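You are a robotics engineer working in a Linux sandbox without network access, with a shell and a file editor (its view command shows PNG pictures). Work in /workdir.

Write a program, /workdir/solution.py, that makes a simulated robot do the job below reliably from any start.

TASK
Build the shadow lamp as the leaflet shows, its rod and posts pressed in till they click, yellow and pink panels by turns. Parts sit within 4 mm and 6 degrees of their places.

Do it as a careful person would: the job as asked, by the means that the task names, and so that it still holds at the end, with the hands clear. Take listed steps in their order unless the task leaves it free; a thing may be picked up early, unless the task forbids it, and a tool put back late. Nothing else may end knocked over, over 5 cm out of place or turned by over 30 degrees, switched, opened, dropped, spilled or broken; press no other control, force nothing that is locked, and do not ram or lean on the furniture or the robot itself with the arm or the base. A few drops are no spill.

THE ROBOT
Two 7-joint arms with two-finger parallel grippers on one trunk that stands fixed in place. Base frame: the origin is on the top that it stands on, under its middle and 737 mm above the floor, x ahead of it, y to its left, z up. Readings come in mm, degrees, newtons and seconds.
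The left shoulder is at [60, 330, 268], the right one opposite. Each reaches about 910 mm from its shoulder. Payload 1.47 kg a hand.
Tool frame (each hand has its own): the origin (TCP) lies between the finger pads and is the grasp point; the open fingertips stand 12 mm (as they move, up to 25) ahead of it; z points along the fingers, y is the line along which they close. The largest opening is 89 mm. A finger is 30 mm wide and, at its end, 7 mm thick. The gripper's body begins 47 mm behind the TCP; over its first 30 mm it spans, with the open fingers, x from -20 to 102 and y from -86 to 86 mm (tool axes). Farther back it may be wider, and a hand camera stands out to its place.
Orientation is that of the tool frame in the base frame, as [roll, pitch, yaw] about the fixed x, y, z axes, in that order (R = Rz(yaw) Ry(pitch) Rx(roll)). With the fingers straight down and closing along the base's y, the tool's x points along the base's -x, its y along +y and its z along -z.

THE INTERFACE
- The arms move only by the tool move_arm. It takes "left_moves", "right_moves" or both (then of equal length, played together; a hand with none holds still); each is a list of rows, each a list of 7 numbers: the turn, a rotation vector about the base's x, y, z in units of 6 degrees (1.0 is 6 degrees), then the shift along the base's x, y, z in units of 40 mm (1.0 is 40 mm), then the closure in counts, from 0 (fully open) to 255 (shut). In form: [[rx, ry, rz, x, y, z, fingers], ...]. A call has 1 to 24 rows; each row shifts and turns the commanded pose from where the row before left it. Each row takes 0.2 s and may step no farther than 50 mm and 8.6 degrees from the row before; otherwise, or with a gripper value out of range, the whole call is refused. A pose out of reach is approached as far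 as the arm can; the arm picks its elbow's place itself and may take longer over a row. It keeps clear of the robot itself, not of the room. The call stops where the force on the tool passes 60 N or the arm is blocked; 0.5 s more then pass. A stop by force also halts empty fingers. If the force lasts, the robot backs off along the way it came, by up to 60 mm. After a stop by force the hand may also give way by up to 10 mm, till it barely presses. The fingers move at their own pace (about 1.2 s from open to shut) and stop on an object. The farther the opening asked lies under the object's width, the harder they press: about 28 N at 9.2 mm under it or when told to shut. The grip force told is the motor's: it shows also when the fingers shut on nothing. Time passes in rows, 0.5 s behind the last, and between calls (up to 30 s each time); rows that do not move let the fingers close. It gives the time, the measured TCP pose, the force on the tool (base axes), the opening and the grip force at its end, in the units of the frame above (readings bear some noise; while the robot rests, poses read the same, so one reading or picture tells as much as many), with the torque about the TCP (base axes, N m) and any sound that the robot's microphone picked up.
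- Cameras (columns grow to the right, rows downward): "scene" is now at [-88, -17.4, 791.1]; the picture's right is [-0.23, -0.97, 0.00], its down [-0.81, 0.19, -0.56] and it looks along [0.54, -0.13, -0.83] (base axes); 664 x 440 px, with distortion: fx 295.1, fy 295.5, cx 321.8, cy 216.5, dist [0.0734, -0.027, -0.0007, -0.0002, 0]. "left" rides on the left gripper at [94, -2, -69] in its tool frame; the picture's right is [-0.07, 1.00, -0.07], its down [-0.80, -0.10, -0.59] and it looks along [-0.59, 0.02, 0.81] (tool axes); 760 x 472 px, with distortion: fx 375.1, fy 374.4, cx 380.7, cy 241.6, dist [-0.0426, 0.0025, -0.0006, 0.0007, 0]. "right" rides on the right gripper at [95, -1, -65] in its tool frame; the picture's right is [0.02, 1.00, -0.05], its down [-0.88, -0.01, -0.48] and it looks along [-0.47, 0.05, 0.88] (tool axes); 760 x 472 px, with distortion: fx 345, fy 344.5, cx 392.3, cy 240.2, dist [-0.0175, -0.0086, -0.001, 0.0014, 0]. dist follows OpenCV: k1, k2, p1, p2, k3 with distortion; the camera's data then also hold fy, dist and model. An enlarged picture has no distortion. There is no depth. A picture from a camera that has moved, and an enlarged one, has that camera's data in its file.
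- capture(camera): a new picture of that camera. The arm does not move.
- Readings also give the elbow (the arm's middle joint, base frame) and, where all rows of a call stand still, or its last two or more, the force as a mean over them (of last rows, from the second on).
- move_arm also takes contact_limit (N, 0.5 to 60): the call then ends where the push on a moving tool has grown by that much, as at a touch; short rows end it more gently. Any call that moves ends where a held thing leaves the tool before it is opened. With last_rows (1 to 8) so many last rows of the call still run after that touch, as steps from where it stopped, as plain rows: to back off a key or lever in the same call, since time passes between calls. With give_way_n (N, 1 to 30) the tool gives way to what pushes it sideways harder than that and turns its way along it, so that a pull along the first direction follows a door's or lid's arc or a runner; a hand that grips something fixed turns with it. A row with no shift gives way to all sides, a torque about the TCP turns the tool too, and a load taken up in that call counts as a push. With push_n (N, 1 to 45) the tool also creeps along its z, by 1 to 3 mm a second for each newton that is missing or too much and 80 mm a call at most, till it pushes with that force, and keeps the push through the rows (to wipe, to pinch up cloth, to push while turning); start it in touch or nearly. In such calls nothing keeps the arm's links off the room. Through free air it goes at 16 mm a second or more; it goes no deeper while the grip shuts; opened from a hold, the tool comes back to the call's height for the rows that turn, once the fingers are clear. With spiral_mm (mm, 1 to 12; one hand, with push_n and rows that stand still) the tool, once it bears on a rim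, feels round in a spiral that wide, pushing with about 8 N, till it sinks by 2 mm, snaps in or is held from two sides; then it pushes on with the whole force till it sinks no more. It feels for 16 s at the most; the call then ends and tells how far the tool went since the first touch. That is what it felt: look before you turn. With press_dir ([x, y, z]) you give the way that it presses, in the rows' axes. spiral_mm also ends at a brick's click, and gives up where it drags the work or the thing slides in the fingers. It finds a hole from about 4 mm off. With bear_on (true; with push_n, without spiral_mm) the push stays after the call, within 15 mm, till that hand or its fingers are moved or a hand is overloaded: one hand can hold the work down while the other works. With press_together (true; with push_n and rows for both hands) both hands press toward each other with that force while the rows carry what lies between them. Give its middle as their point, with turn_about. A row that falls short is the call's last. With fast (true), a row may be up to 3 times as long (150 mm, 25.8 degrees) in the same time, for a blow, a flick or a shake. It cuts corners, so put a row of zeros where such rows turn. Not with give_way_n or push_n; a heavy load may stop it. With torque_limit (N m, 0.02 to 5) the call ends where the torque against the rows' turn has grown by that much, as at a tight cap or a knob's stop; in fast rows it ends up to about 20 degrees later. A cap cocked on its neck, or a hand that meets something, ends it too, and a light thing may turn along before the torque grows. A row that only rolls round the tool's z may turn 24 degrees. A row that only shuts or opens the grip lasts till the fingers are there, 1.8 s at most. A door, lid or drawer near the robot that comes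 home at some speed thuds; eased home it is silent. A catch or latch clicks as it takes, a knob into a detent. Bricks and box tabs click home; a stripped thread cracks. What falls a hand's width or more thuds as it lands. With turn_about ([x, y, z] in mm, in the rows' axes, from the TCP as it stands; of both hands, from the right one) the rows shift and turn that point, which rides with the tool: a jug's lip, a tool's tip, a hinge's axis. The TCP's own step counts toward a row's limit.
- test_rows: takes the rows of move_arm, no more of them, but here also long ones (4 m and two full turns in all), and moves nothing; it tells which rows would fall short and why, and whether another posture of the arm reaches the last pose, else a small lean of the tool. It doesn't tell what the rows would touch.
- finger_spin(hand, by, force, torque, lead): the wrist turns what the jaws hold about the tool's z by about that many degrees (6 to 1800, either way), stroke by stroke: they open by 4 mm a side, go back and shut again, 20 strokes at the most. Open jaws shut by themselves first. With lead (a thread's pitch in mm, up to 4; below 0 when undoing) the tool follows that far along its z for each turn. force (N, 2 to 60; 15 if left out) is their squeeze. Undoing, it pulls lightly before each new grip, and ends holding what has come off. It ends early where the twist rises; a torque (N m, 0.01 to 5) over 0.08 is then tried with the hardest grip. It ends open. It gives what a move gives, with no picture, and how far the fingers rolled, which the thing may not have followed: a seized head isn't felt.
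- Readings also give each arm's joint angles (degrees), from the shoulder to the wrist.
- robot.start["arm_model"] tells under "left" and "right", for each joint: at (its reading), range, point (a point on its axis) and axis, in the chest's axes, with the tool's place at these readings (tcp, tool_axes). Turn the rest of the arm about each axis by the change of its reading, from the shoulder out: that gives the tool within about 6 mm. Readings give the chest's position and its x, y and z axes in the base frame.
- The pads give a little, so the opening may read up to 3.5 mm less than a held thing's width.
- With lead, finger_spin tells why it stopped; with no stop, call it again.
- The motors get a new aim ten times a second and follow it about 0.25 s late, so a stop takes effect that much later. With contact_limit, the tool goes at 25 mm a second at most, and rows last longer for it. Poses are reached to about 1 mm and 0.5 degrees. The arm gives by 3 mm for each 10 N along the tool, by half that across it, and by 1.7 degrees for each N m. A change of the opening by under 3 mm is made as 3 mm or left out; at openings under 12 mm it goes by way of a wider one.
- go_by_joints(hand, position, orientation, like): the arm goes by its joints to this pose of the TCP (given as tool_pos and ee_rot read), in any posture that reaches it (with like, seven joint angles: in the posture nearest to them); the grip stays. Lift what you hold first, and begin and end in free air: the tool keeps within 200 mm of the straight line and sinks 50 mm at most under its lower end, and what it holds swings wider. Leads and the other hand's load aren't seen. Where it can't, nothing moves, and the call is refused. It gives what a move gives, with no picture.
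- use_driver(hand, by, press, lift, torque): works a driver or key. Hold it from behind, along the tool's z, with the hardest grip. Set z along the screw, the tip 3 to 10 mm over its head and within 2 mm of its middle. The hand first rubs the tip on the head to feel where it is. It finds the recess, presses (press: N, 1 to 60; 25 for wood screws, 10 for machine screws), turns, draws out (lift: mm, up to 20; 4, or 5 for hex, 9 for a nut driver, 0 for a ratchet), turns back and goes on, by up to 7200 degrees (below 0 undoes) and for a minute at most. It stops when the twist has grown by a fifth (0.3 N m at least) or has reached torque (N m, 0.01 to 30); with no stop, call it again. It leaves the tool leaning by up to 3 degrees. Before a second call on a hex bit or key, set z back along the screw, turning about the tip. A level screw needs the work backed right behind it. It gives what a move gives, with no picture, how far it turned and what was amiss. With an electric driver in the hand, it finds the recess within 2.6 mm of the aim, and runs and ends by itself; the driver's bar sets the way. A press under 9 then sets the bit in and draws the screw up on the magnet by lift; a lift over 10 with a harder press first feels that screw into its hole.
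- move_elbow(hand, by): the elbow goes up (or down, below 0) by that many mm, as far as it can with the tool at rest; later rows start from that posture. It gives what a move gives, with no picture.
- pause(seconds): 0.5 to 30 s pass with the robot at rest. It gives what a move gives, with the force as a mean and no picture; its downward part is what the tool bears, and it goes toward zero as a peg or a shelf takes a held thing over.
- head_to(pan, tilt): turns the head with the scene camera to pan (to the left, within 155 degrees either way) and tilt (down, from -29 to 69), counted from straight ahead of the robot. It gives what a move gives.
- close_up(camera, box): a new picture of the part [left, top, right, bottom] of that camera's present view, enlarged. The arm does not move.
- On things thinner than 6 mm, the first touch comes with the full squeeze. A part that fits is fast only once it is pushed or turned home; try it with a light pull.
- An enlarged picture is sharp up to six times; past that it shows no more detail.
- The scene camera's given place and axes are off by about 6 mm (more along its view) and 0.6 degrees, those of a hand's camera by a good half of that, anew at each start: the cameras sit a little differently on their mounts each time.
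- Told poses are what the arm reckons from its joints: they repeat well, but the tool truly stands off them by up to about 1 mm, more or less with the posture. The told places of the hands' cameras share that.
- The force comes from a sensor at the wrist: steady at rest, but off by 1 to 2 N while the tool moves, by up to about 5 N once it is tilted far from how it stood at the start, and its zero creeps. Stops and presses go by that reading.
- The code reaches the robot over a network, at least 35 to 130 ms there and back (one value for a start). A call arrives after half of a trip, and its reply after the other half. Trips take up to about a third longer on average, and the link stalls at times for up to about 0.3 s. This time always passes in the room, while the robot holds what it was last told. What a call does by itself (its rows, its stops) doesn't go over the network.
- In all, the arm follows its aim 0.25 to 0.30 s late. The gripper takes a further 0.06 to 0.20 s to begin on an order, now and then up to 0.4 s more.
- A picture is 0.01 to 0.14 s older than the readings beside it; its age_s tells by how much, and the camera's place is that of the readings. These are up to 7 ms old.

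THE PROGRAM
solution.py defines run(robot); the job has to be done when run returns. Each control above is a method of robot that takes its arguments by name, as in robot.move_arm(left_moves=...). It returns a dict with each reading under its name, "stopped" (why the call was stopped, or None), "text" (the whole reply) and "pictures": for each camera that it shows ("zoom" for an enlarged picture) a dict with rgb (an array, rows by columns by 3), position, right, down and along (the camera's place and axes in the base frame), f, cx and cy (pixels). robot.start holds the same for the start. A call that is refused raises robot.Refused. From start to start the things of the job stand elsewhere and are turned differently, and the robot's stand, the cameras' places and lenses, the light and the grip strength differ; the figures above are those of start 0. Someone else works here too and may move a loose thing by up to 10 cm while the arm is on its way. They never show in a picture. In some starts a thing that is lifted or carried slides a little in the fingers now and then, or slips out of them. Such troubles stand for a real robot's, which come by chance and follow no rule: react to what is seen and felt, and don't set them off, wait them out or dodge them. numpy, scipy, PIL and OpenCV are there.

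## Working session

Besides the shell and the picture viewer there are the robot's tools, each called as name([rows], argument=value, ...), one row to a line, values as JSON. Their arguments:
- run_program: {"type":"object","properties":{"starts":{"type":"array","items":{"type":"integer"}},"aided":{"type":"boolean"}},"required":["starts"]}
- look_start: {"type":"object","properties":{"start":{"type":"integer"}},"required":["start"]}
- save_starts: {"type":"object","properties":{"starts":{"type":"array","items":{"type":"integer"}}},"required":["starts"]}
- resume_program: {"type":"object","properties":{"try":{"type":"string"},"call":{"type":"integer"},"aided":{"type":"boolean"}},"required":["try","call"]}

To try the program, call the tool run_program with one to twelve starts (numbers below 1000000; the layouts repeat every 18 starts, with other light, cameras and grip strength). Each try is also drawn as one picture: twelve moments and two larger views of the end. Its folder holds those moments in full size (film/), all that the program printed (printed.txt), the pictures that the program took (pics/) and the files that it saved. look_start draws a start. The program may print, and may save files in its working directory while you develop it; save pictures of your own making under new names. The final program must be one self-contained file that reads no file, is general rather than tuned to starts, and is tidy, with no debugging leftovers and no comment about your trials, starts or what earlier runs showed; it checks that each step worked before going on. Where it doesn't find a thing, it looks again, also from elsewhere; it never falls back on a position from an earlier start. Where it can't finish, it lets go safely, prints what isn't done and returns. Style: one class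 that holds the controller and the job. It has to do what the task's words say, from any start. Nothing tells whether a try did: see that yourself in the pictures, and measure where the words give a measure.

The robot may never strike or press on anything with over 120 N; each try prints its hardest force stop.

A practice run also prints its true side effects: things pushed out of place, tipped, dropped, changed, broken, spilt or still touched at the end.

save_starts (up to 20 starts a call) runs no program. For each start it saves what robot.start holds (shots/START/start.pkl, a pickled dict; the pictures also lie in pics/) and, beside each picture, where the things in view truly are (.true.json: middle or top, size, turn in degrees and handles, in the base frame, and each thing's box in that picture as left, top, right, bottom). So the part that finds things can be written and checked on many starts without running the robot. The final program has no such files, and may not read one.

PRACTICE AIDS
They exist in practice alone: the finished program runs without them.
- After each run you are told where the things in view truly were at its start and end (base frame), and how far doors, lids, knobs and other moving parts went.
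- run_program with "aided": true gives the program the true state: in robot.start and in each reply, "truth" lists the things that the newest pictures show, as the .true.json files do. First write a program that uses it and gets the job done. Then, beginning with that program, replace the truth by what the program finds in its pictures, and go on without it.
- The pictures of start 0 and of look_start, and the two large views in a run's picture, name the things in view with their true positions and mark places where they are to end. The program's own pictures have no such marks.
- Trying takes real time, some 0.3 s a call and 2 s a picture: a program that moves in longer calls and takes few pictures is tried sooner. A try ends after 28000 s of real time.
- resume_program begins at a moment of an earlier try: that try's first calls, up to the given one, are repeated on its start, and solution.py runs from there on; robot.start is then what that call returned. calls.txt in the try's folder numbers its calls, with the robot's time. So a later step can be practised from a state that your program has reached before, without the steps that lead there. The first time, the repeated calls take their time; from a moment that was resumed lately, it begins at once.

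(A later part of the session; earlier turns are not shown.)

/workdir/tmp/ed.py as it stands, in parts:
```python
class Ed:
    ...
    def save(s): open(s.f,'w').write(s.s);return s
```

run_program(starts=[96,97,98,99,172,101,102,103,104])

```text
start 96: the program ran to its end; ended at 922 s after 732 calls; force stops 0; side effects: none; picture: runs/039_start96/film.png
truly, at the start (base frame, mm): white light ring middle [742.0, 87.0, 16.0], turned 27.0 degrees; shadow drum middle [580.0, 14.0, 52.0], turned 8.0 degrees; yellow lamp panel middle [578.0, 195.0, 78.0], turned 41.0 degrees; pink lamp panel middle [530.0, 257.0, 78.0], turned 45.0 degrees; yellow lamp panel middle [653.0, 108.0, 78.0], turned -127.0 degrees; pink lamp panel middle [601.0, 321.0, 78.0], turned -149.0 degrees; yellow lamp panel middle [664.0, 253.0, 78.0], turned -141.0 degrees; pink lamp panel middle [723.0, 179.0, 78.0], turned -136.0 degrees; lamp roof middle [214.0, -60.0, 38.0], turned 95.0 degrees; brass pivot rod middle [371.0, -79.0, 70.0], turned 177.0 degrees; bamboo post middle [276.0, -239.0, 88.0], turned -154.0 degrees; bamboo post middle [330.0, -177.0, 88.0], turned 152.0 degrees; bamboo post middle [396.0, -135.0, 88.0], turned -132.0 degrees; bamboo post middle [254.0, -178.0, 88.0], turned -136.0 degrees; bamboo post middle [290.0, -141.0, 88.0], turned -126.0 degrees; bamboo post middle [329.0, -113.0, 88.0], turned 30.0 degrees
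truly, at the end (base frame, mm): shadow drum middle [429.0, 76.0, 113.0], turned 24.0 degrees; yellow lamp panel middle [474.0, 27.0, 89.0], turned 42.0 degrees; pink lamp panel middle [386.0, 124.0, 89.0], turned 42.0 degrees; yellow lamp panel middle [368.0, 64.0, 89.0], turned -78.0 degrees; pink lamp panel middle [409.0, 14.0, 89.0], turned 161.0 degrees; yellow lamp panel middle [449.0, 135.0, 89.0], turned 162.0 degrees; pink lamp panel middle [492.0, 89.0, 89.0], turned -78.0 degrees; lamp roof middle [430.0, 76.0, 192.0], turned 162.0 degrees; brass pivot rod middle [429.0, 76.0, 81.0], turned -165.0 degrees; bamboo post middle [373.0, 26.0, 100.0], turned -123.0 degrees; bamboo post middle [444.0, 3.0, 100.0], turned 168.0 degrees; bamboo post middle [485.0, 125.0, 100.0], turned -119.0 degrees; bamboo post middle [414.0, 149.0, 100.0], turned -77.0 degrees; bamboo post middle [500.0, 52.0, 100.0], turned -110.0 degrees; bamboo post middle [358.0, 99.0, 100.0], turned 44.0 degrees; leaflet middle [228.0, 247.0, 131.0], turned 45.0 degrees
Trouble with part 2 of 16: it was not found.
The lamp is built.

start 97: the program ran to its end; ended at 825 s after 642 calls; force stops 0; side effects: none; picture: runs/039_start97/film.png
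truly, at the start (base frame, mm): white light ring middle [465.0, -112.0, 22.0], turned -106.0 degrees; shadow drum middle [552.0, -13.0, 55.0], turned -123.0 degrees; yellow lamp panel middle [474.0, 275.0, 81.0], turned -147.0 degrees; pink lamp panel middle [574.0, 185.0, 81.0], turned -144.0 degrees; yellow lamp panel middle [628.0, 150.0, 81.0], turned -134.0 degrees; pink lamp panel middle [557.0, 337.0, 81.0], turned -142.0 degrees; yellow lamp panel middle [695.0, 205.0, 81.0], turned -139.0 degrees; pink lamp panel middle [651.0, 250.0, 81.0], turned -130.0 degrees; lamp roof middle [158.0, -110.0, 39.0], turned 96.0 degrees; brass pivot rod middle [349.0, -61.0, 72.0], turned -42.0 degrees; bamboo post middle [253.0, -261.0, 92.0], turned 135.0 degrees; bamboo post middle [326.0, -184.0, 92.0], turned 52.0 degrees; bamboo post middle [371.0, -167.0, 92.0], turned -172.0 degrees; bamboo post middle [225.0, -231.0, 92.0], turned 80.0 degrees; bamboo post middle [292.0, -151.0, 92.0], turned -114.0 degrees; bamboo post middle [352.0, -109.0, 92.0], turned -38.0 degrees
truly, at the end (base frame, mm): shadow drum middle [409.0, 71.0, 117.0], turned -108.0 degrees; yellow lamp panel middle [429.0, 132.0, 93.0], turned 162.0 degrees; pink lamp panel middle [474.0, 85.0, 93.0], turned 102.0 degrees; yellow lamp panel middle [344.0, 57.0, 93.0], turned -78.0 degrees; pink lamp panel middle [389.0, 8.0, 93.0], turned 162.0 degrees; yellow lamp panel middle [453.0, 21.0, 93.0], turned -138.0 degrees; pink lamp panel middle [364.0, 120.0, 93.0], turned -138.0 degrees; lamp roof middle [409.0, 71.0, 199.0], turned 162.0 degrees; bamboo post middle [352.0, 20.0, 104.0], turned 150.0 degrees; bamboo post middle [425.0, -4.0, 104.0], turned 67.0 degrees; bamboo post middle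 [466.0, 122.0, 104.0], turned -157.0 degrees; bamboo post middle [393.0, 146.0, 104.0], turned 140.0 degrees; bamboo post middle [482.0, 47.0, 104.0], turned -99.0 degrees; bamboo post middle [336.0, 95.0, 104.0], turned -23.0 degrees; leaflet middle [221.0, 249.0, 132.0], turned 42.0 degrees
The lamp is built.

start 98: the program ran to its end; ended at 975 s after 757 calls; force stops 0; side effects: none; picture: runs/039_start98/film.png
truly, at the start (base frame, mm): white light ring middle [510.0, -91.0, 23.0], turned 103.0 degrees; shadow drum middle [576.0, 54.0, 56.0], turned 99.0 degrees; yellow lamp panel middle [461.0, 295.0, 82.0], turned -145.0 degrees; pink lamp panel middle [555.0, 211.0, 82.0], turned -132.0 degrees; yellow lamp panel middle [545.0, 326.0, 82.0], turned 50.0 degrees; pink lamp panel middle [643.0, 133.0, 82.0], turned 33.0 degrees; yellow lamp panel middle [671.0, 218.0, 82.0], turned -144.0 degrees; pink lamp panel middle [644.0, 265.0, 82.0], turned -131.0 degrees; lamp roof middle [237.0, -117.0, 41.0], turned -18.0 degrees; brass pivot rod middle [342.0, -75.0, 74.0], turned -19.0 degrees; bamboo post middle [334.0, -267.0, 93.0], turned -69.0 degrees; bamboo post middle [335.0, -207.0, 93.0], turned -27.0 degrees; bamboo post middle [397.0, -143.0, 93.0], turned 143.0 degrees; bamboo post middle [277.0, -211.0, 93.0], turned 82.0 degrees; bamboo post middle [299.0, -187.0, 93.0], turned -1.0 degrees; bamboo post middle [343.0, -115.0, 93.0], turned -19.0 degrees
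truly, at the end (base frame, mm): white light ring middle [415.0, 71.0, 47.0], turned 95.0 degrees; shadow drum middle [415.0, 71.0, 119.0], turned 68.0 degrees; yellow lamp panel middle [401.0, 5.0, 94.0], turned 167.0 degrees; pink lamp panel middle [464.0, 25.0, 94.0], turned -133.0 degrees; yellow lamp panel middle [365.0, 116.0, 94.0], turned 47.0 degrees; pink lamp panel middle [351.0, 51.0, 94.0], turned -73.0 degrees; yellow lamp panel middle [479.0, 90.0, 94.0], turned 107.0 degrees; pink lamp panel middle [430.0, 136.0, 94.0], turned 167.0 degrees; lamp roof middle [415.0, 71.0, 201.0], turned 47.0 degrees; bamboo post middle [339.0, 88.0, 105.0], turned -25.0 degrees; bamboo post middle [490.0, 54.0, 105.0], turned 2.0 degrees; bamboo post middle [467.0, 128.0, 105.0], turned 173.0 degrees; bamboo post middle [392.0, 145.0, 105.0], turned 98.0 degrees; bamboo post middle [438.0, -3.0, 105.0], turned -16.0 degrees; bamboo post middle [362.0, 14.0, 105.0], turned -4.0 degrees; leaflet middle [201.0, 222.0, 132.0], turned 49.0 degrees
Trouble with part 14 of 16: the arm was stopped on its way.
The lamp is built.

start 99: the program ran to its end; ended at 850 s after 690 calls; force stops 0; side effects: none; picture: runs/039_start99/film.png
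truly, at the start (base frame, mm): white light ring middle [440.0, -177.0, 21.0], turned 112.0 degrees; shadow drum middle [547.0, 1.0, 55.0], turned 11.0 degrees; yellow lamp panel middle [475.0, 234.0, 81.0], turned -127.0 degrees; pink lamp panel middle [545.0, 147.0, 81.0], turned -113.0 degrees; yellow lamp panel middle [676.0, 185.0, 81.0], turned 49.0 degrees; pink lamp panel middle [522.0, 340.0, 81.0], turned -141.0 degrees; yellow lamp panel middle [610.0, 137.0, 81.0], turned -135.0 degrees; pink lamp panel middle [598.0, 269.0, 81.0], turned 45.0 degrees; lamp roof middle [196.0, -146.0, 39.0], turned -120.0 degrees; brass pivot rod middle [335.0, -127.0, 72.0], turned -15.0 degrees; bamboo post middle [305.0, -311.0, 92.0], turned -41.0 degrees; bamboo post middle [368.0, -259.0, 92.0], turned -134.0 degrees; bamboo post middle [385.0, -230.0, 92.0], turned 80.0 degrees; bamboo post middle [273.0, -250.0, 92.0], turned 65.0 degrees; bamboo post middle [325.0, -210.0, 92.0], turned -145.0 degrees; bamboo post middle [320.0, -172.0, 92.0], turned 63.0 degrees
truly, at the end (base frame, mm): white light ring middle [397.0, 32.0, 45.0], turned 144.0 degrees; shadow drum middle [397.0, 30.0, 117.0], turned 10.0 degrees; yellow lamp panel middle [346.0, 74.0, 93.0], turned -131.0 degrees; pink lamp panel middle [448.0, -13.0, 93.0], turned -131.0 degrees; yellow lamp panel middle [385.0, -35.0, 93.0], turned -11.0 degrees; pink lamp panel middle [409.0, 97.0, 93.0], turned 169.0 degrees; yellow lamp panel middle [461.0, 53.0, 93.0], turned 109.0 degrees; pink lamp panel middle [333.0, 10.0, 93.0], turned -71.0 degrees; lamp roof middle [398.0, 30.0, 201.0], turned -71.0 degrees; brass pivot rod middle [397.0, 31.0, 85.0], turned 14.0 degrees; bamboo post middle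 [473.0, 16.0, 104.0], turned -12.0 degrees; bamboo post middle [372.0, 104.0, 104.0], turned -86.0 degrees; bamboo post middle [321.0, 46.0, 104.0], turned 108.0 degrees; bamboo post middle [422.0, -43.0, 104.0], turned 93.0 degrees; bamboo post middle [346.0, -28.0, 104.0], turned -130.0 degrees; bamboo post middle [448.0, 90.0, 104.0], turned 92.0 degrees
The lamp is built.

start 172: the program ran to its end; ended at 143 s after 99 calls; force stops 0; side effects: none; picture: runs/039_start172/film.png
truly, at the start (base frame, mm): white light ring middle [505.0, -138.0, 18.0], turned -99.0 degrees; shadow drum middle [606.0, -46.0, 50.0], turned -63.0 degrees; yellow lamp panel middle [560.0, 194.0, 76.0], turned 35.0 degrees; pink lamp panel middle [615.0, 115.0, 76.0], turned 35.0 degrees; yellow lamp panel middle [671.0, 35.0, 76.0], turned 35.0 degrees; pink lamp panel middle [640.0, 250.0, 76.0], turned 35.0 degrees; yellow lamp panel middle [695.0, 170.0, 76.0], turned 35.0 degrees; pink lamp panel middle [751.0, 90.0, 76.0], turned 35.0 degrees; lamp roof middle [225.0, -90.0, 35.0], turned 35.0 degrees; brass pivot rod middle [377.0, -110.0, 68.0], turned 35.0 degrees; bamboo post middle [278.0, -286.0, 87.0], turned 34.0 degrees; bamboo post middle [330.0, -250.0, 87.0], turned 35.0 degrees; bamboo post middle [382.0, -214.0, 87.0], turned 34.0 degrees; bamboo post middle [245.0, -238.0, 87.0], turned 35.0 degrees; bamboo post middle [297.0, -202.0, 87.0], turned 34.0 degrees; bamboo post middle [349.0, -167.0, 87.0], turned 33.0 degrees
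truly, at the end (base frame, mm): white light ring middle [505.0, -138.0, 18.0], turned -99.0 degrees; shadow drum middle [606.0, -46.0, 50.0], turned -63.0 degrees; yellow lamp panel middle [560.0, 194.0, 76.0], turned 35.0 degrees; pink lamp panel middle [615.0, 115.0, 76.0], turned 35.0 degrees; yellow lamp panel middle [671.0, 35.0, 76.0], turned 35.0 degrees; pink lamp panel middle [640.0, 250.0, 76.0], turned 35.0 degrees; yellow lamp panel middle [695.0, 170.0, 76.0], turned 35.0 degrees; pink lamp panel middle [751.0, 90.0, 76.0], turned 35.0 degrees; lamp roof middle [225.0, -90.0, 35.0], turned 35.0 degrees; brass pivot rod middle [377.0, -110.0, 68.0], turned 35.0 degrees; bamboo post middle [278.0, -286.0, 87.0], turned 34.0 degrees; bamboo post middle [330.0, -250.0, 87.0], turned 35.0 degrees; bamboo post middle [382.0, -214.0, 87.0], turned 34.0 degrees; bamboo post middle [245.0, -238.0, 87.0], turned 35.0 degrees; bamboo post middle [297.0, -202.0, 87.0], turned 34.0 degrees; bamboo post middle [349.0, -167.0, 87.0], turned 33.0 degrees
Not done: all (the base was not found).

start 101: the program ran to its end; ended at 894 s after 700 calls; force stops 0; side effects: none; picture: runs/039_start101/film.png
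truly, at the start (base frame, mm): white light ring middle [674.0, 345.0, 16.0], turned -80.0 degrees; shadow drum middle [648.0, 115.0, 48.0], turned 148.0 degrees; yellow lamp panel middle [450.0, 457.0, 74.0], turned 95.0 degrees; pink lamp panel middle [497.0, 359.0, 74.0], turned -106.0 degrees; yellow lamp panel middle [604.0, 455.0, 74.0], turned -110.0 degrees; pink lamp panel middle [399.0, 376.0, 74.0], turned 98.0 degrees; yellow lamp panel middle [544.0, 447.0, 74.0], turned -91.0 degrees; pink lamp panel middle [596.0, 346.0, 74.0], turned -83.0 degrees; lamp roof middle [397.0, -152.0, 33.0], turned 106.0 degrees; brass pivot rod middle [514.0, 22.0, 66.0], turned 160.0 degrees; bamboo post middle [602.0, -179.0, 84.0], turned -112.0 degrees; bamboo post middle [605.0, -117.0, 84.0], turned 137.0 degrees; bamboo post middle [593.0, -32.0, 84.0], turned 7.0 degrees; bamboo post middle [523.0, -149.0, 84.0], turned 18.0 degrees; bamboo post middle [557.0, -67.0, 84.0], turned -125.0 degrees; bamboo post middle [539.0, -41.0, 84.0], turned 31.0 degrees
truly, at the end (base frame, mm): white light ring middle [485.0, 167.0, 39.0], turned -47.0 degrees; shadow drum middle [485.0, 167.0, 109.0], turned 147.0 degrees; yellow lamp panel middle [421.0, 175.0, 85.0], turned 84.0 degrees; pink lamp panel middle [459.0, 226.0, 85.0], turned -157.0 degrees; yellow lamp panel middle [524.0, 219.0, 85.0], turned 144.0 degrees; pink lamp panel middle [448.0, 116.0, 85.0], turned 144.0 degrees; yellow lamp panel middle [513.0, 106.0, 85.0], turned -156.0 degrees; pink lamp panel middle [550.0, 160.0, 85.0], turned -96.0 degrees; lamp roof middle [486.0, 166.0, 189.0], turned 144.0 degrees; brass pivot rod middle [485.0, 167.0, 77.0], turned 174.0 degrees; bamboo post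 middle [416.0, 137.0, 96.0], turned -67.0 degrees; bamboo post middle [424.0, 211.0, 96.0], turned 166.0 degrees; bamboo post middle [493.0, 242.0, 96.0], turned -6.0 degrees; bamboo post middle [554.0, 197.0, 96.0], turned 48.0 degrees; bamboo post middle [545.0, 123.0, 96.0], turned -94.0 degrees; bamboo post middle [477.0, 92.0, 96.0], turned 50.0 degrees
The lamp is built.

start 102: the program ran to its end; ended at 799 s after 639 calls; force stops 0; side effects: none; picture: runs/039_start102/film.png
truly, at the start (base frame, mm): white light ring middle [527.0, -62.0, 10.0], turned 8.0 degrees; shadow drum middle [558.0, 56.0, 45.0], turned 163.0 degrees; yellow lamp panel middle [656.0, 271.0, 70.0], turned -122.0 degrees; pink lamp panel middle [531.0, 234.0, 70.0], turned -129.0 degrees; yellow lamp panel middle [603.0, 176.0, 70.0], turned -129.0 degrees; pink lamp panel middle [600.0, 303.0, 70.0], turned -130.0 degrees; yellow lamp panel middle [537.0, 357.0, 70.0], turned -139.0 degrees; pink lamp panel middle [459.0, 293.0, 70.0], turned -129.0 degrees; lamp roof middle [221.0, -69.0, 31.0], turned -62.0 degrees; brass pivot rod middle [372.0, -50.0, 62.0], turned 105.0 degrees; bamboo post middle [338.0, -238.0, 80.0], turned -29.0 degrees; bamboo post middle [365.0, -156.0, 80.0], turned 114.0 degrees; bamboo post middle [407.0, -130.0, 80.0], turned 77.0 degrees; bamboo post middle [299.0, -199.0, 80.0], turned 108.0 degrees; bamboo post middle [338.0, -124.0, 80.0], turned -33.0 degrees; bamboo post middle [364.0, -95.0, 80.0], turned 107.0 degrees
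truly, at the end (base frame, mm): white light ring middle [407.0, 97.0, 37.0], turned 24.0 degrees; shadow drum middle [407.0, 97.0, 104.0], turned 163.0 degrees; yellow lamp panel middle [348.0, 75.0, 81.0], turned 111.0 degrees; pink lamp panel middle [465.0, 119.0, 81.0], turned 111.0 degrees; yellow lamp panel middle [455.0, 57.0, 81.0], turned -129.0 degrees; pink lamp panel middle [397.0, 33.0, 81.0], turned 171.0 degrees; yellow lamp panel middle [418.0, 159.0, 81.0], turned 171.0 degrees; pink lamp panel middle [360.0, 136.0, 81.0], turned -129.0 degrees; lamp roof middle [407.0, 97.0, 181.0], turned -9.0 degrees; bamboo post middle [478.0, 86.0, 91.0], turned 16.0 degrees; bamboo post middle [452.0, 153.0, 91.0], turned 142.0 degrees; bamboo post middle [381.0, 164.0, 91.0], turned 105.0 degrees; bamboo post middle [361.0, 41.0, 91.0], turned 137.0 degrees; bamboo post middle [432.0, 30.0, 91.0], turned -4.0 degrees; bamboo post middle [336.0, 109.0, 91.0], turned 123.0 degrees; leaflet middle [208.0, 233.0, 126.0], turned 51.0 degrees
The lamp is built.

start 103: the program ran to its end; ended at 789 s after 645 calls; force stops 0; side effects: none; picture: runs/039_start103/film.png
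truly, at the start (base frame, mm): white light ring middle [768.0, -309.0, 20.0], turned -40.0 degrees; shadow drum middle [583.0, -270.0, 53.0], turned 68.0 degrees; yellow lamp panel middle [801.0, -270.0, 80.0], turned 175.0 degrees; pink lamp panel middle [693.0, -231.0, 80.0], turned -170.0 degrees; yellow lamp panel middle [721.0, -136.0, 80.0], turned 169.0 degrees; pink lamp panel middle [817.0, -136.0, 80.0], turned 164.0 degrees; yellow lamp panel middle [791.0, -32.0, 80.0], turned -161.0 degrees; pink lamp panel middle [708.0, -31.0, 80.0], turned 177.0 degrees; lamp roof middle [246.0, -98.0, 38.0], turned 47.0 degrees; brass pivot rod middle [378.0, -179.0, 71.0], turned 51.0 degrees; bamboo post middle [208.0, -274.0, 91.0], turned 43.0 degrees; bamboo post middle [269.0, -296.0, 91.0], turned -103.0 degrees; bamboo post middle [336.0, -281.0, 91.0], turned -6.0 degrees; bamboo post middle [194.0, -210.0, 91.0], turned -179.0 degrees; bamboo post middle [229.0, -249.0, 91.0], turned 87.0 degrees; bamboo post middle [314.0, -214.0, 91.0], turned -76.0 degrees
truly, at the end (base frame, mm): white light ring middle [507.0, -137.0, 44.0], turned 83.0 degrees; shadow drum middle [507.0, -136.0, 116.0], turned 97.0 degrees; yellow lamp panel middle [509.0, -69.0, 92.0], turned 179.0 degrees; pink lamp panel middle [506.0, -204.0, 92.0], turned 179.0 degrees; yellow lamp panel middle [566.0, -171.0, 92.0], turned -121.0 degrees; pink lamp panel middle [451.0, -103.0, 92.0], turned -121.0 degrees; yellow lamp panel middle [451.0, -170.0, 92.0], turned 119.0 degrees; pink lamp panel middle [564.0, -104.0, 92.0], turned 119.0 degrees; lamp roof middle [507.0, -136.0, 200.0], turned -1.0 degrees; brass pivot rod middle [507.0, -137.0, 83.0], turned 51.0 degrees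; bamboo post middle [469.0, -69.0, 103.0], turned 102.0 degrees; bamboo post middle [468.0, -204.0, 103.0], turned -89.0 degrees; bamboo post middle [585.0, -137.0, 103.0], turned 8.0 degrees; bamboo post middle [429.0, -136.0, 103.0], turned -164.0 degrees; bamboo post middle [547.0, -69.0, 103.0], turned 132.0 degrees; bamboo post middle [546.0, -205.0, 103.0], turned -92.0 degrees
The lamp is built.

start 104: the program ran to its end; ended at 847 s after 682 calls; force stops 0; side effects: none; picture: runs/039_start104/film.png
truly, at the start (base frame, mm): white light ring middle [439.0, -166.0, 19.0], turned -114.0 degrees; shadow drum middle [556.0, 14.0, 53.0], turned 20.0 degrees; yellow lamp panel middle [440.0, 256.0, 79.0], turned -117.0 degrees; pink lamp panel middle [505.0, 191.0, 79.0], turned -133.0 degrees; yellow lamp panel middle [640.0, 186.0, 79.0], turned -111.0 degrees; pink lamp panel middle [511.0, 329.0, 79.0], turned -128.0 degrees; yellow lamp panel middle [567.0, 259.0, 79.0], turned -113.0 degrees; pink lamp panel middle [589.0, 116.0, 79.0], turned -140.0 degrees; lamp roof middle [182.0, -187.0, 37.0], turned -94.0 degrees; brass pivot rod middle [328.0, -122.0, 71.0], turned -96.0 degrees; bamboo post middle [287.0, -337.0, 90.0], turned 127.0 degrees; bamboo post middle [361.0, -263.0, 90.0], turned 130.0 degrees; bamboo post middle [382.0, -249.0, 90.0], turned 162.0 degrees; bamboo post middle [256.0, -281.0, 90.0], turned -86.0 degrees; bamboo post middle [295.0, -210.0, 90.0], turned -125.0 degrees; bamboo post middle [359.0, -166.0, 90.0], turned -37.0 degrees
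truly, at the end (base frame, mm): white light ring middle [390.0, 23.0, 43.0], turned -97.0 degrees; shadow drum middle [390.0, 23.0, 116.0], turned 19.0 degrees; yellow lamp panel middle [338.0, 68.0, 91.0], turned -130.0 degrees; pink lamp panel middle [441.0, -20.0, 91.0], turned -130.0 degrees; yellow lamp panel middle [453.0, 46.0, 91.0], turned 110.0 degrees; pink lamp panel middle [401.0, 90.0, 91.0], turned 170.0 degrees; yellow lamp panel middle [377.0, -43.0, 91.0], turned 170.0 degrees; pink lamp panel middle [326.0, 1.0, 91.0], turned 110.0 degrees; lamp roof middle [389.0, 23.0, 199.0], turned -70.0 degrees; brass pivot rod middle [389.0, 24.0, 83.0], turned -55.0 degrees; bamboo post middle [466.0, 10.0, 102.0], turned 157.0 degrees; bamboo post middle [313.0, 38.0, 102.0], turned 172.0 degrees; bamboo post middle [363.0, 97.0, 102.0], turned -153.0 degrees; bamboo post middle [440.0, 83.0, 102.0], turned -41.0 degrees; bamboo post middle [416.0, -50.0, 102.0], turned -112.0 degrees; bamboo post middle [339.0, -36.0, 102.0], turned -38.0 degrees
The lamp is built.
```

View /workdir/runs/039_start172/film.png

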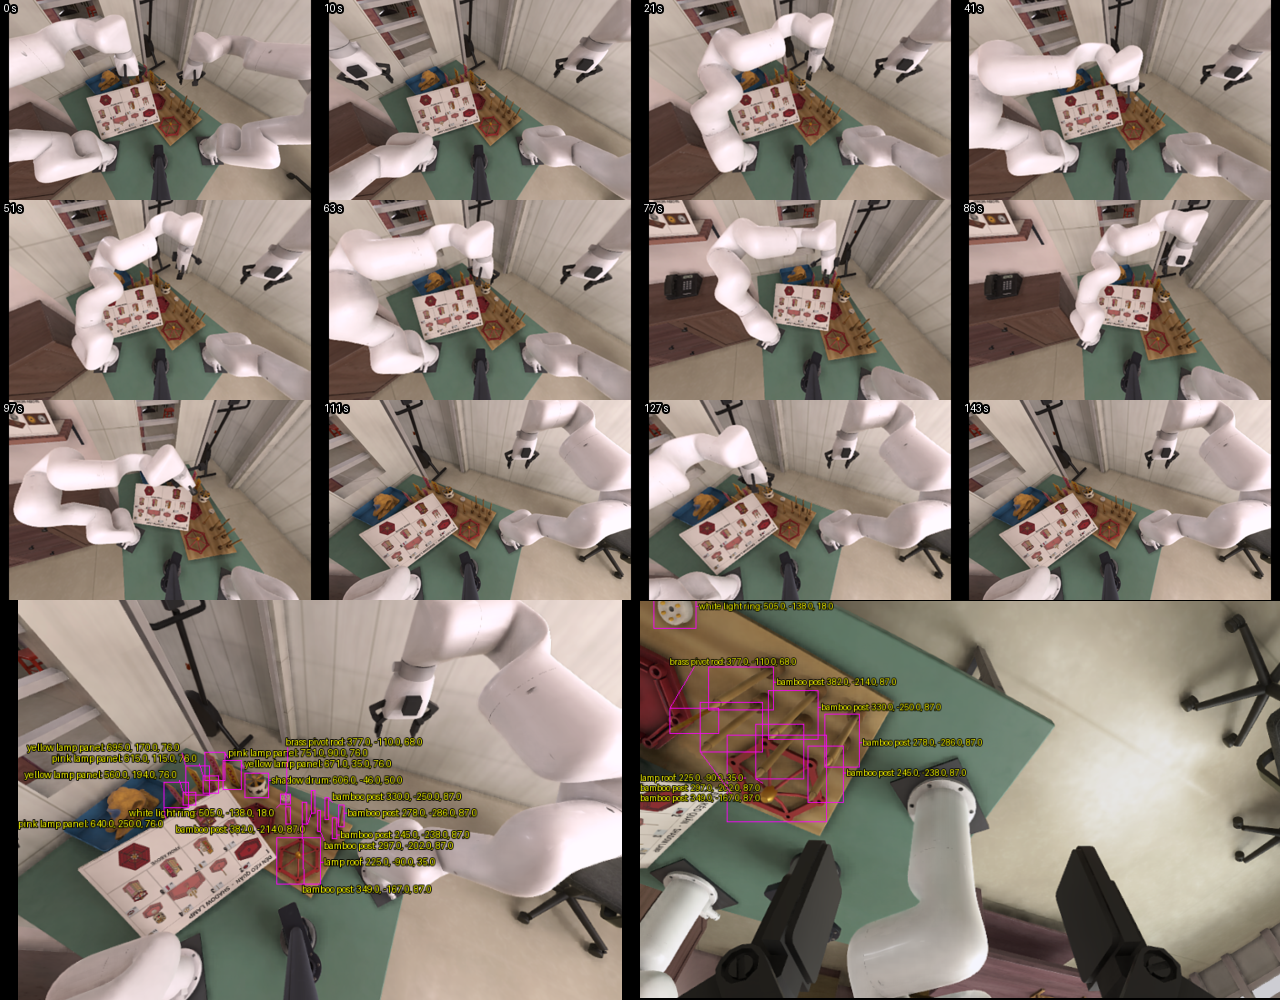

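```bash
cd /workdir && ls runs/039_start172/pics | grep png | tr '\n' ' '; python3 -c "
from PIL import Image
import glob
fs=sorted(glob.glob('runs/039_start172/pics/*_left.png'))
fs=[sorted(glob.glob('runs/039_start172/pics/*_scene.png'))[1]]+fs[:5]
ims=[Image.open(f).convert('RGB').resize((640,398)) for f in fs]
W=Image.new('RGB',(1280,398*3))
for i,m in enumerate(ims): W.paste(m,((i%2)*640,(i//2)*398))
W.save('tmp/s172.png')
"; ls shots; ls -d runs/*_start{10,28,46,64,82,100}
```

```text
000_left.png 000_right.png 000_scene.png 006_scene.png 007_zoom.png 009_left.png 010_zoom.png 016_left.png 017_zoom.png 022_left.png 023_zoom.png 028_left.png 029_zoom.png 036_scene.png 037_zoom.png 040_left.png 041_zoom.png 046_left.png 047_zoom.png 052_left.png 053_zoom.png 058_left.png 059_zoom.png 066_scene.png 067_zoom.png 069_left.png 070_zoom.png 076_left.png 077_zoom.png 079_left.png 080_zoom.png 085_left.png 086_zoom.png 094_scene.png 095_zoom.png 097_left.png 098_zoom.png 103_left.png 104_zoom.png 109_left.png 110_zoom.png 115_left.png 116_zoom.png 0
1
10
100
11
12
13
136
14
15
16
17
18
19
2
20
21
22
23
24
25
26
27
28
29
3
30
31
32
33
34
35
4
5
6
64
7
8
82
9
runs/025_start10
runs/025_start64
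runs/036_start82ls: cannot access 'runs/*_start28': No such file or directory
ls: cannot access 'runs/*_start46': No such file or directory
ls: cannot access 'runs/*_start100': No such file or directory
```

View /workdir/tmp/s172.png

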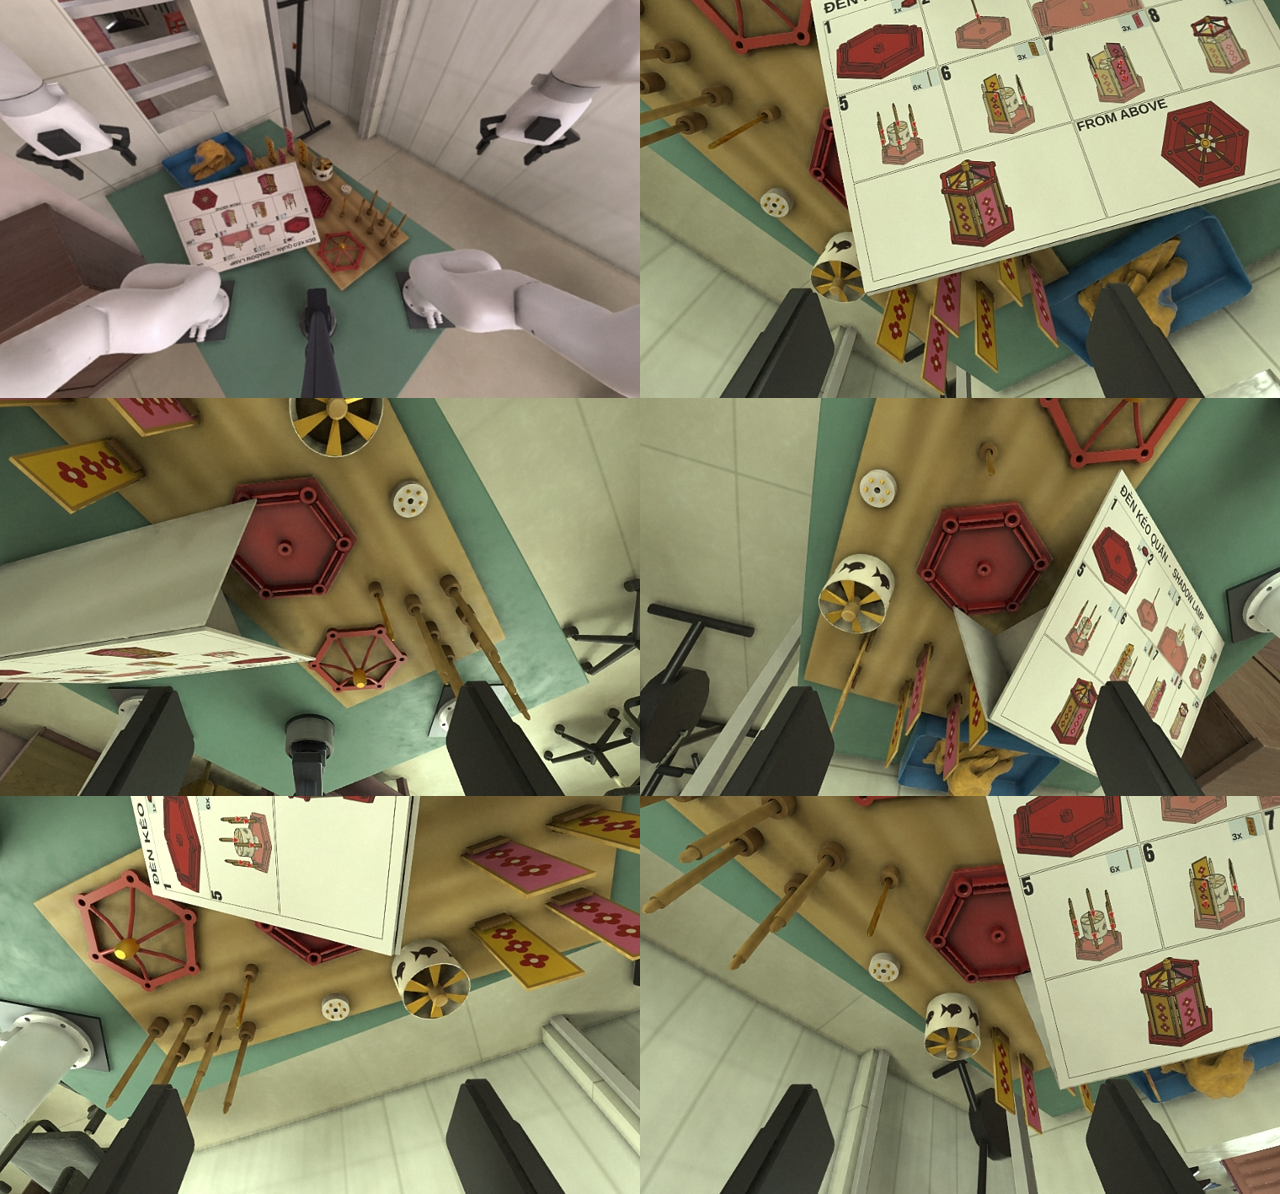

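run_program(starts=[105,106,107,108,109,110,111,112,113])

```text
start 105: the program ran to its end; ended at 1184 s after 914 calls; force stops 0; side effects: none; picture: runs/040_start105/film.png
truly, at the start (base frame, mm): white light ring middle [473.0, -116.0, 19.0], turned -105.0 degrees; shadow drum middle [552.0, -11.0, 51.0], turned -162.0 degrees; yellow lamp panel middle [511.0, 155.0, 76.0], turned -129.0 degrees; pink lamp panel middle [520.0, 298.0, 76.0], turned 56.0 degrees; yellow lamp panel middle [638.0, 153.0, 76.0], turned -119.0 degrees; pink lamp panel middle [458.0, 240.0, 76.0], turned -144.0 degrees; yellow lamp panel middle [585.0, 229.0, 76.0], turned -138.0 degrees; pink lamp panel middle [599.0, 59.0, 76.0], turned -146.0 degrees; lamp roof middle [143.0, -150.0, 36.0], turned -29.0 degrees; brass pivot rod middle [338.0, -94.0, 68.0], turned 170.0 degrees; bamboo post middle [245.0, -314.0, 87.0], turned 166.0 degrees; bamboo post middle [288.0, -234.0, 87.0], turned -97.0 degrees; bamboo post middle [327.0, -214.0, 87.0], turned -102.0 degrees; bamboo post middle [233.0, -245.0, 87.0], turned -7.0 degrees; bamboo post middle [258.0, -187.0, 87.0], turned 88.0 degrees; bamboo post middle [308.0, -161.0, 87.0], turned -13.0 degrees
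truly, at the end (base frame, mm): white light ring middle [368.0, 35.0, 42.0], turned -100.0 degrees; shadow drum middle [368.0, 33.0, 111.0], turned -160.0 degrees; yellow lamp panel middle [323.0, 80.0, 88.0], turned -135.0 degrees; pink lamp panel middle [386.0, 96.0, 88.0], turned -15.0 degrees; yellow lamp panel middle [430.0, 50.0, 88.0], turned -75.0 degrees; pink lamp panel middle [303.0, 18.0, 88.0], turned -75.0 degrees; yellow lamp panel middle [351.0, -28.0, 88.0], turned 165.0 degrees; pink lamp panel middle [412.0, -10.0, 88.0], turned -135.0 degrees; lamp roof middle [367.0, 34.0, 191.0], turned -16.0 degrees; brass pivot rod middle [368.0, 34.0, 80.0], turned -172.0 degrees; bamboo post middle [349.0, 106.0, 98.0], turned -147.0 degrees; bamboo post middle [439.0, 14.0, 98.0], turned -66.0 degrees; bamboo post middle [296.0, 54.0, 98.0], turned -69.0 degrees; bamboo post middle [315.0, -18.0, 98.0], turned -20.0 degrees; bamboo post middle [387.0, -38.0, 98.0], turned 106.0 degrees; bamboo post middle [421.0, 86.0, 98.0], turned 56.0 degrees
Trouble with part 5 of 16: it does not go in.
Trouble with part 14 of 16: the arm was stopped on its way.
The lamp is built.

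start 106: the program ran to its end; ended at 829 s after 689 calls; force stops 0; side effects: none; picture: runs/040_start106/film.png
truly, at the start (base frame, mm): white light ring middle [655.0, 60.0, 18.0], turned 6.0 degrees; shadow drum middle [553.0, 1.0, 50.0], turned -2.0 degrees; yellow lamp panel middle [611.0, 143.0, 76.0], turned -133.0 degrees; pink lamp panel middle [506.0, 242.0, 76.0], turned -135.0 degrees; yellow lamp panel middle [570.0, 165.0, 76.0], turned -129.0 degrees; pink lamp panel middle [608.0, 260.0, 76.0], turned 46.0 degrees; yellow lamp panel middle [568.0, 310.0, 76.0], turned 47.0 degrees; pink lamp panel middle [699.0, 213.0, 76.0], turned -147.0 degrees; lamp roof middle [201.0, -66.0, 35.0], turned -17.0 degrees; brass pivot rod middle [374.0, -96.0, 67.0], turned -128.0 degrees; bamboo post middle [290.0, -267.0, 86.0], turned 116.0 degrees; bamboo post middle [371.0, -210.0, 86.0], turned -28.0 degrees; bamboo post middle [398.0, -177.0, 86.0], turned 14.0 degrees; bamboo post middle [252.0, -250.0, 86.0], turned 151.0 degrees; bamboo post middle [306.0, -162.0, 86.0], turned 133.0 degrees; bamboo post middle [363.0, -118.0, 86.0], turned -161.0 degrees
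truly, at the end (base frame, mm): shadow drum middle [418.0, 57.0, 111.0], turned 13.0 degrees; yellow lamp panel middle [465.0, 13.0, 87.0], turned -134.0 degrees; pink lamp panel middle [371.0, 102.0, 87.0], turned -134.0 degrees; yellow lamp panel middle [356.0, 38.0, 87.0], turned 106.0 degrees; pink lamp panel middle [403.0, -6.0, 87.0], turned -14.0 degrees; yellow lamp panel middle [434.0, 120.0, 87.0], turned -14.0 degrees; pink lamp panel middle [480.0, 75.0, 87.0], turned 106.0 degrees; lamp roof middle [419.0, 57.0, 191.0], turned 46.0 degrees; bamboo post middle [397.0, 129.0, 98.0], turned 175.0 degrees; bamboo post middle [491.0, 40.0, 98.0], turned 3.0 degrees; bamboo post middle [346.0, 75.0, 98.0], turned 45.0 degrees; bamboo post middle [367.0, 3.0, 98.0], turned 167.0 degrees; bamboo post middle [439.0, -14.0, 98.0], turned 134.0 degrees; bamboo post middle [470.0, 111.0, 98.0], turned -146.0 degrees; leaflet middle [212.0, 231.0, 129.0], turned 45.0 degrees
The lamp is built.

start 107: the program ran to its end; ended at 882 s after 714 calls; force stops 0; side effects: none; picture: runs/040_start107/film.png
truly, at the start (base frame, mm): white light ring middle [684.0, -316.0, 14.0], turned -64.0 degrees; shadow drum middle [619.0, -262.0, 47.0], turned -154.0 degrees; yellow lamp panel middle [834.0, -240.0, 73.0], turned -2.0 degrees; pink lamp panel middle [729.0, -121.0, 73.0], turned 173.0 degrees; yellow lamp panel middle [837.0, -57.0, 73.0], turned -176.0 degrees; pink lamp panel middle [823.0, -155.0, 73.0], turned 167.0 degrees; yellow lamp panel middle [736.0, -237.0, 73.0], turned 178.0 degrees; pink lamp panel middle [755.0, -27.0, 73.0], turned 4.0 degrees; lamp roof middle [280.0, -65.0, 32.0], turned 57.0 degrees; brass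 pivot rod middle [397.0, -183.0, 65.0], turned 60.0 degrees; bamboo post middle [242.0, -276.0, 84.0], turned -83.0 degrees; bamboo post middle [272.0, -259.0, 84.0], turned -85.0 degrees; bamboo post middle [330.0, -273.0, 84.0], turned 57.0 degrees; bamboo post middle [226.0, -208.0, 84.0], turned -136.0 degrees; bamboo post middle [290.0, -210.0, 84.0], turned 124.0 degrees; bamboo post middle [372.0, -208.0, 84.0], turned -137.0 degrees
truly, at the end (base frame, mm): white light ring middle [543.0, -124.0, 38.0], turned -139.0 degrees; shadow drum middle [543.0, -124.0, 109.0], turned -123.0 degrees; yellow lamp panel middle [545.0, -57.0, 85.0], turned -2.0 degrees; pink lamp panel middle [542.0, -188.0, 85.0], turned 178.0 degrees; yellow lamp panel middle [485.0, -155.0, 85.0], turned 118.0 degrees; pink lamp panel middle [487.0, -89.0, 85.0], turned -122.0 degrees; yellow lamp panel middle [599.0, -159.0, 85.0], turned -122.0 degrees; pink lamp panel middle [601.0, -92.0, 85.0], turned -62.0 degrees; lamp roof middle [544.0, -124.0, 191.0], turned 58.0 degrees; brass pivot rod middle [543.0, -124.0, 77.0], turned 45.0 degrees; bamboo post middle [583.0, -59.0, 96.0], turned -38.0 degrees; bamboo post middle [507.0, -56.0, 96.0], turned -84.0 degrees; bamboo post middle [620.0, -126.0, 96.0], turned 56.0 degrees; bamboo post middle [467.0, -121.0, 96.0], turned -121.0 degrees; bamboo post middle [503.0, -189.0, 96.0], turned 109.0 degrees; bamboo post middle [579.0, -191.0, 96.0], turned -137.0 degrees
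The lamp is built.

start 108: the simulator could not run this start; take another

start 109: the simulator could not run this start; take another

start 110: the program ran to its end; ended at 808 s after 655 calls; force stops 0; side effects: none; picture: runs/040_start110/film.png
truly, at the start (base frame, mm): white light ring middle [486.0, -297.0, 14.0], turned 109.0 degrees; shadow drum middle [608.0, -259.0, 46.0], turned 18.0 degrees; yellow lamp panel middle [699.0, -28.0, 71.0], turned -178.0 degrees; pink lamp panel middle [702.0, -124.0, 71.0], turned -178.0 degrees; yellow lamp panel middle [706.0, -219.0, 71.0], turned -178.0 degrees; pink lamp panel middle [783.0, -36.0, 71.0], turned -174.0 degrees; yellow lamp panel middle [790.0, -99.0, 71.0], turned -161.0 degrees; pink lamp panel middle [787.0, -236.0, 71.0], turned -170.0 degrees; lamp roof middle [244.0, -107.0, 31.0], turned -108.0 degrees; brass pivot rod middle [368.0, -175.0, 63.0], turned -121.0 degrees; bamboo post middle [223.0, -292.0, 82.0], turned -21.0 degrees; bamboo post middle [250.0, -291.0, 82.0], turned 77.0 degrees; bamboo post middle [330.0, -254.0, 82.0], turned -139.0 degrees; bamboo post middle [216.0, -206.0, 82.0], turned -122.0 degrees; bamboo post middle [247.0, -219.0, 82.0], turned -178.0 degrees; bamboo post middle [354.0, -203.0, 82.0], turned -13.0 degrees
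truly, at the end (base frame, mm): white light ring middle [510.0, -121.0, 37.0], turned 116.0 degrees; shadow drum middle [510.0, -121.0, 106.0], turned 48.0 degrees; yellow lamp panel middle [565.0, -86.0, 83.0], turned 123.0 degrees; pink lamp panel middle [568.0, -150.0, 83.0], turned -117.0 degrees; yellow lamp panel middle [514.0, -186.0, 83.0], turned -177.0 degrees; pink lamp panel middle [456.0, -156.0, 83.0], turned 123.0 degrees; yellow lamp panel middle [451.0, -91.0, 83.0], turned -117.0 degrees; pink lamp panel middle [507.0, -56.0, 83.0], turned -177.0 degrees; lamp roof middle [511.0, -121.0, 186.0], turned -117.0 degrees; brass pivot rod middle [510.0, -121.0, 75.0], turned -90.0 degrees; bamboo post middle [476.0, -187.0, 94.0], turned 24.0 degrees; bamboo post middle [470.0, -58.0, 94.0], turned 108.0 degrees; bamboo post middle [551.0, -184.0, 94.0], turned -138.0 degrees; bamboo post middle [436.0, -125.0, 94.0], turned -106.0 degrees; bamboo post middle [544.0, -55.0, 94.0], turned -177.0 degrees; bamboo post middle [585.0, -117.0, 94.0], turned -12.0 degrees
The lamp is built.

start 111: the program ran to its end; ended at 902 s after 717 calls; force stops 0; side effects: none; picture: runs/040_start111/film.png
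truly, at the start (base frame, mm): white light ring middle [397.0, -316.0, 20.0], turned 150.0 degrees; shadow drum middle [534.0, -320.0, 52.0], turned -63.0 degrees; yellow lamp panel middle [705.0, -75.0, 77.0], turned 178.0 degrees; pink lamp panel middle [700.0, -147.0, 77.0], turned -180.0 degrees; yellow lamp panel middle [699.0, -251.0, 77.0], turned -9.0 degrees; pink lamp panel middle [796.0, -98.0, 77.0], turned 166.0 degrees; yellow lamp panel middle [802.0, -153.0, 77.0], turned 177.0 degrees; pink lamp panel middle [798.0, -240.0, 77.0], turned 163.0 degrees; lamp roof middle [263.0, -130.0, 37.0], turned -7.0 degrees; brass pivot rod middle [407.0, -205.0, 69.0], turned 38.0 degrees; bamboo post middle [182.0, -284.0, 87.0], turned 103.0 degrees; bamboo post middle [243.0, -279.0, 87.0], turned 98.0 degrees; bamboo post middle [329.0, -268.0, 87.0], turned -43.0 degrees; bamboo post middle [227.0, -233.0, 87.0], turned -173.0 degrees; bamboo post middle [286.0, -228.0, 87.0], turned 15.0 degrees; bamboo post middle [309.0, -250.0, 87.0], turned 18.0 degrees
truly, at the end (base frame, mm): white light ring middle [512.0, -152.0, 43.0], turned 134.0 degrees; shadow drum middle [512.0, -152.0, 111.0], turned -34.0 degrees; yellow lamp panel middle [568.0, -121.0, 88.0], turned 118.0 degrees; pink lamp panel middle [566.0, -186.0, 88.0], turned -122.0 degrees; yellow lamp panel middle [509.0, -214.0, 88.0], turned -2.0 degrees; pink lamp panel middle [455.0, -181.0, 88.0], turned 118.0 degrees; yellow lamp panel middle [456.0, -116.0, 88.0], turned -122.0 degrees; pink lamp panel middle [514.0, -88.0, 88.0], turned 178.0 degrees; lamp roof middle [512.0, -152.0, 191.0], turned -62.0 degrees; brass pivot rod middle [512.0, -152.0, 80.0], turned 55.0 degrees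; bamboo post middle [477.0, -86.0, 99.0], turned 148.0 degrees; bamboo post middle [551.0, -89.0, 99.0], turned 128.0 degrees; bamboo post middle [546.0, -217.0, 99.0], turned -47.0 degrees; bamboo post middle [438.0, -149.0, 99.0], turned -158.0 degrees; bamboo post middle [472.0, -214.0, 99.0], turned -1.0 degrees; bamboo post middle [586.0, -155.0, 99.0], turned 33.0 degrees
The lamp is built.

start 112: the program ran to its end; ended at 865 s after 712 calls; force stops 0; side effects: none; picture: runs/040_start112/film.png
truly, at the start (base frame, mm): white light ring middle [664.0, 375.0, 14.0], turned 127.0 degrees; shadow drum middle [640.0, 172.0, 45.0], turned -16.0 degrees; yellow lamp panel middle [377.0, 378.0, 70.0], turned -89.0 degrees; pink lamp panel middle [482.0, 386.0, 70.0], turned -101.0 degrees; yellow lamp panel middle [518.0, 467.0, 70.0], turned 96.0 degrees; pink lamp panel middle [602.0, 366.0, 70.0], turned 78.0 degrees; yellow lamp panel middle [388.0, 482.0, 70.0], turned -92.0 degrees; pink lamp panel middle [612.0, 439.0, 70.0], turned -88.0 degrees; lamp roof middle [422.0, -62.0, 31.0], turned -28.0 degrees; brass pivot rod middle [498.0, 43.0, 62.0], turned 11.0 degrees; bamboo post middle [607.0, -100.0, 80.0], turned 91.0 degrees; bamboo post middle [575.0, -57.0, 80.0], turned 24.0 degrees; bamboo post middle [581.0, -10.0, 80.0], turned 58.0 degrees; bamboo post middle [519.0, -129.0, 80.0], turned -86.0 degrees; bamboo post middle [543.0, -40.0, 80.0], turned 130.0 degrees; bamboo post middle [539.0, -13.0, 80.0], turned -159.0 degrees
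truly, at the end (base frame, mm): white light ring middle [471.0, 186.0, 37.0], turned 159.0 degrees; shadow drum middle [471.0, 186.0, 104.0], turned -17.0 degrees; yellow lamp panel middle [408.0, 192.0, 81.0], turned -95.0 degrees; pink lamp panel middle [534.0, 181.0, 81.0], turned -95.0 degrees; yellow lamp panel middle [498.0, 130.0, 81.0], turned 25.0 degrees; pink lamp panel middle [437.0, 136.0, 81.0], turned -35.0 degrees; yellow lamp panel middle [506.0, 236.0, 81.0], turned 145.0 degrees; pink lamp panel middle [444.0, 243.0, 81.0], turned -155.0 degrees; lamp roof middle [472.0, 186.0, 182.0], turned -35.0 degrees; bamboo post middle [477.0, 259.0, 92.0], turned 121.0 degrees; bamboo post middle [531.0, 145.0, 92.0], turned 39.0 degrees; bamboo post middle [465.0, 114.0, 92.0], turned 58.0 degrees; bamboo post middle [537.0, 217.0, 92.0], turned -41.0 degrees; bamboo post middle [405.0, 156.0, 92.0], turned 144.0 degrees; bamboo post middle [412.0, 228.0, 92.0], turned -85.0 degrees; leaflet middle [220.0, 239.0, 126.0], turned 87.0 degrees
The lamp is built.

start 113: the program ran to its end; ended at 867 s after 716 calls; force stops 0; side effects: none; picture: runs/040_start113/film.png
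truly, at the start (base frame, mm): white light ring middle [568.0, 3.0, 18.0], turned 18.0 degrees; shadow drum middle [601.0, 228.0, 50.0], turned 81.0 degrees; yellow lamp panel middle [428.0, 350.0, 76.0], turned -95.0 degrees; pink lamp panel middle [583.0, 331.0, 76.0], turned 74.0 degrees; yellow lamp panel middle [514.0, 338.0, 76.0], turned 73.0 degrees; pink lamp panel middle [496.0, 450.0, 76.0], turned 81.0 degrees; yellow lamp panel middle [410.0, 477.0, 76.0], turned 67.0 degrees; pink lamp panel middle [635.0, 432.0, 76.0], turned -88.0 degrees; lamp roof middle [411.0, -144.0, 36.0], turned 51.0 degrees; brass pivot rod middle [509.0, 43.0, 68.0], turned 20.0 degrees; bamboo post middle [599.0, -144.0, 86.0], turned -26.0 degrees; bamboo post middle [603.0, -79.0, 86.0], turned -94.0 degrees; bamboo post middle [597.0, -58.0, 86.0], turned -135.0 degrees; bamboo post middle [519.0, -132.0, 86.0], turned 114.0 degrees; bamboo post middle [540.0, -105.0, 86.0], turned 108.0 degrees; bamboo post middle [542.0, -30.0, 86.0], turned 92.0 degrees
truly, at the end (base frame, mm): white light ring middle [473.0, 162.0, 41.0], turned 17.0 degrees; shadow drum middle [473.0, 162.0, 111.0], turned 82.0 degrees; yellow lamp panel middle [408.0, 169.0, 87.0], turned -96.0 degrees; pink lamp panel middle [434.0, 110.0, 87.0], turned -36.0 degrees; yellow lamp panel middle [499.0, 103.0, 87.0], turned 24.0 degrees; pink lamp panel middle [446.0, 223.0, 87.0], turned 24.0 degrees; yellow lamp panel middle [511.0, 214.0, 87.0], turned -36.0 degrees; pink lamp panel middle [537.0, 155.0, 87.0], turned -96.0 degrees; lamp roof middle [472.0, 162.0, 191.0], turned 84.0 degrees; brass pivot rod middle [472.0, 162.0, 79.0], turned 30.0 degrees; bamboo post middle [481.0,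 236.0, 98.0], turned 6.0 degrees; bamboo post middle [532.0, 118.0, 98.0], turned -78.0 degrees; bamboo post middle [412.0, 206.0, 98.0], turned -97.0 degrees; bamboo post middle [464.0, 88.0, 98.0], turned 101.0 degrees; bamboo post middle [404.0, 132.0, 98.0], turned 155.0 degrees; bamboo post middle [541.0, 192.0, 98.0], turned 111.0 degrees
The lamp is built.
```

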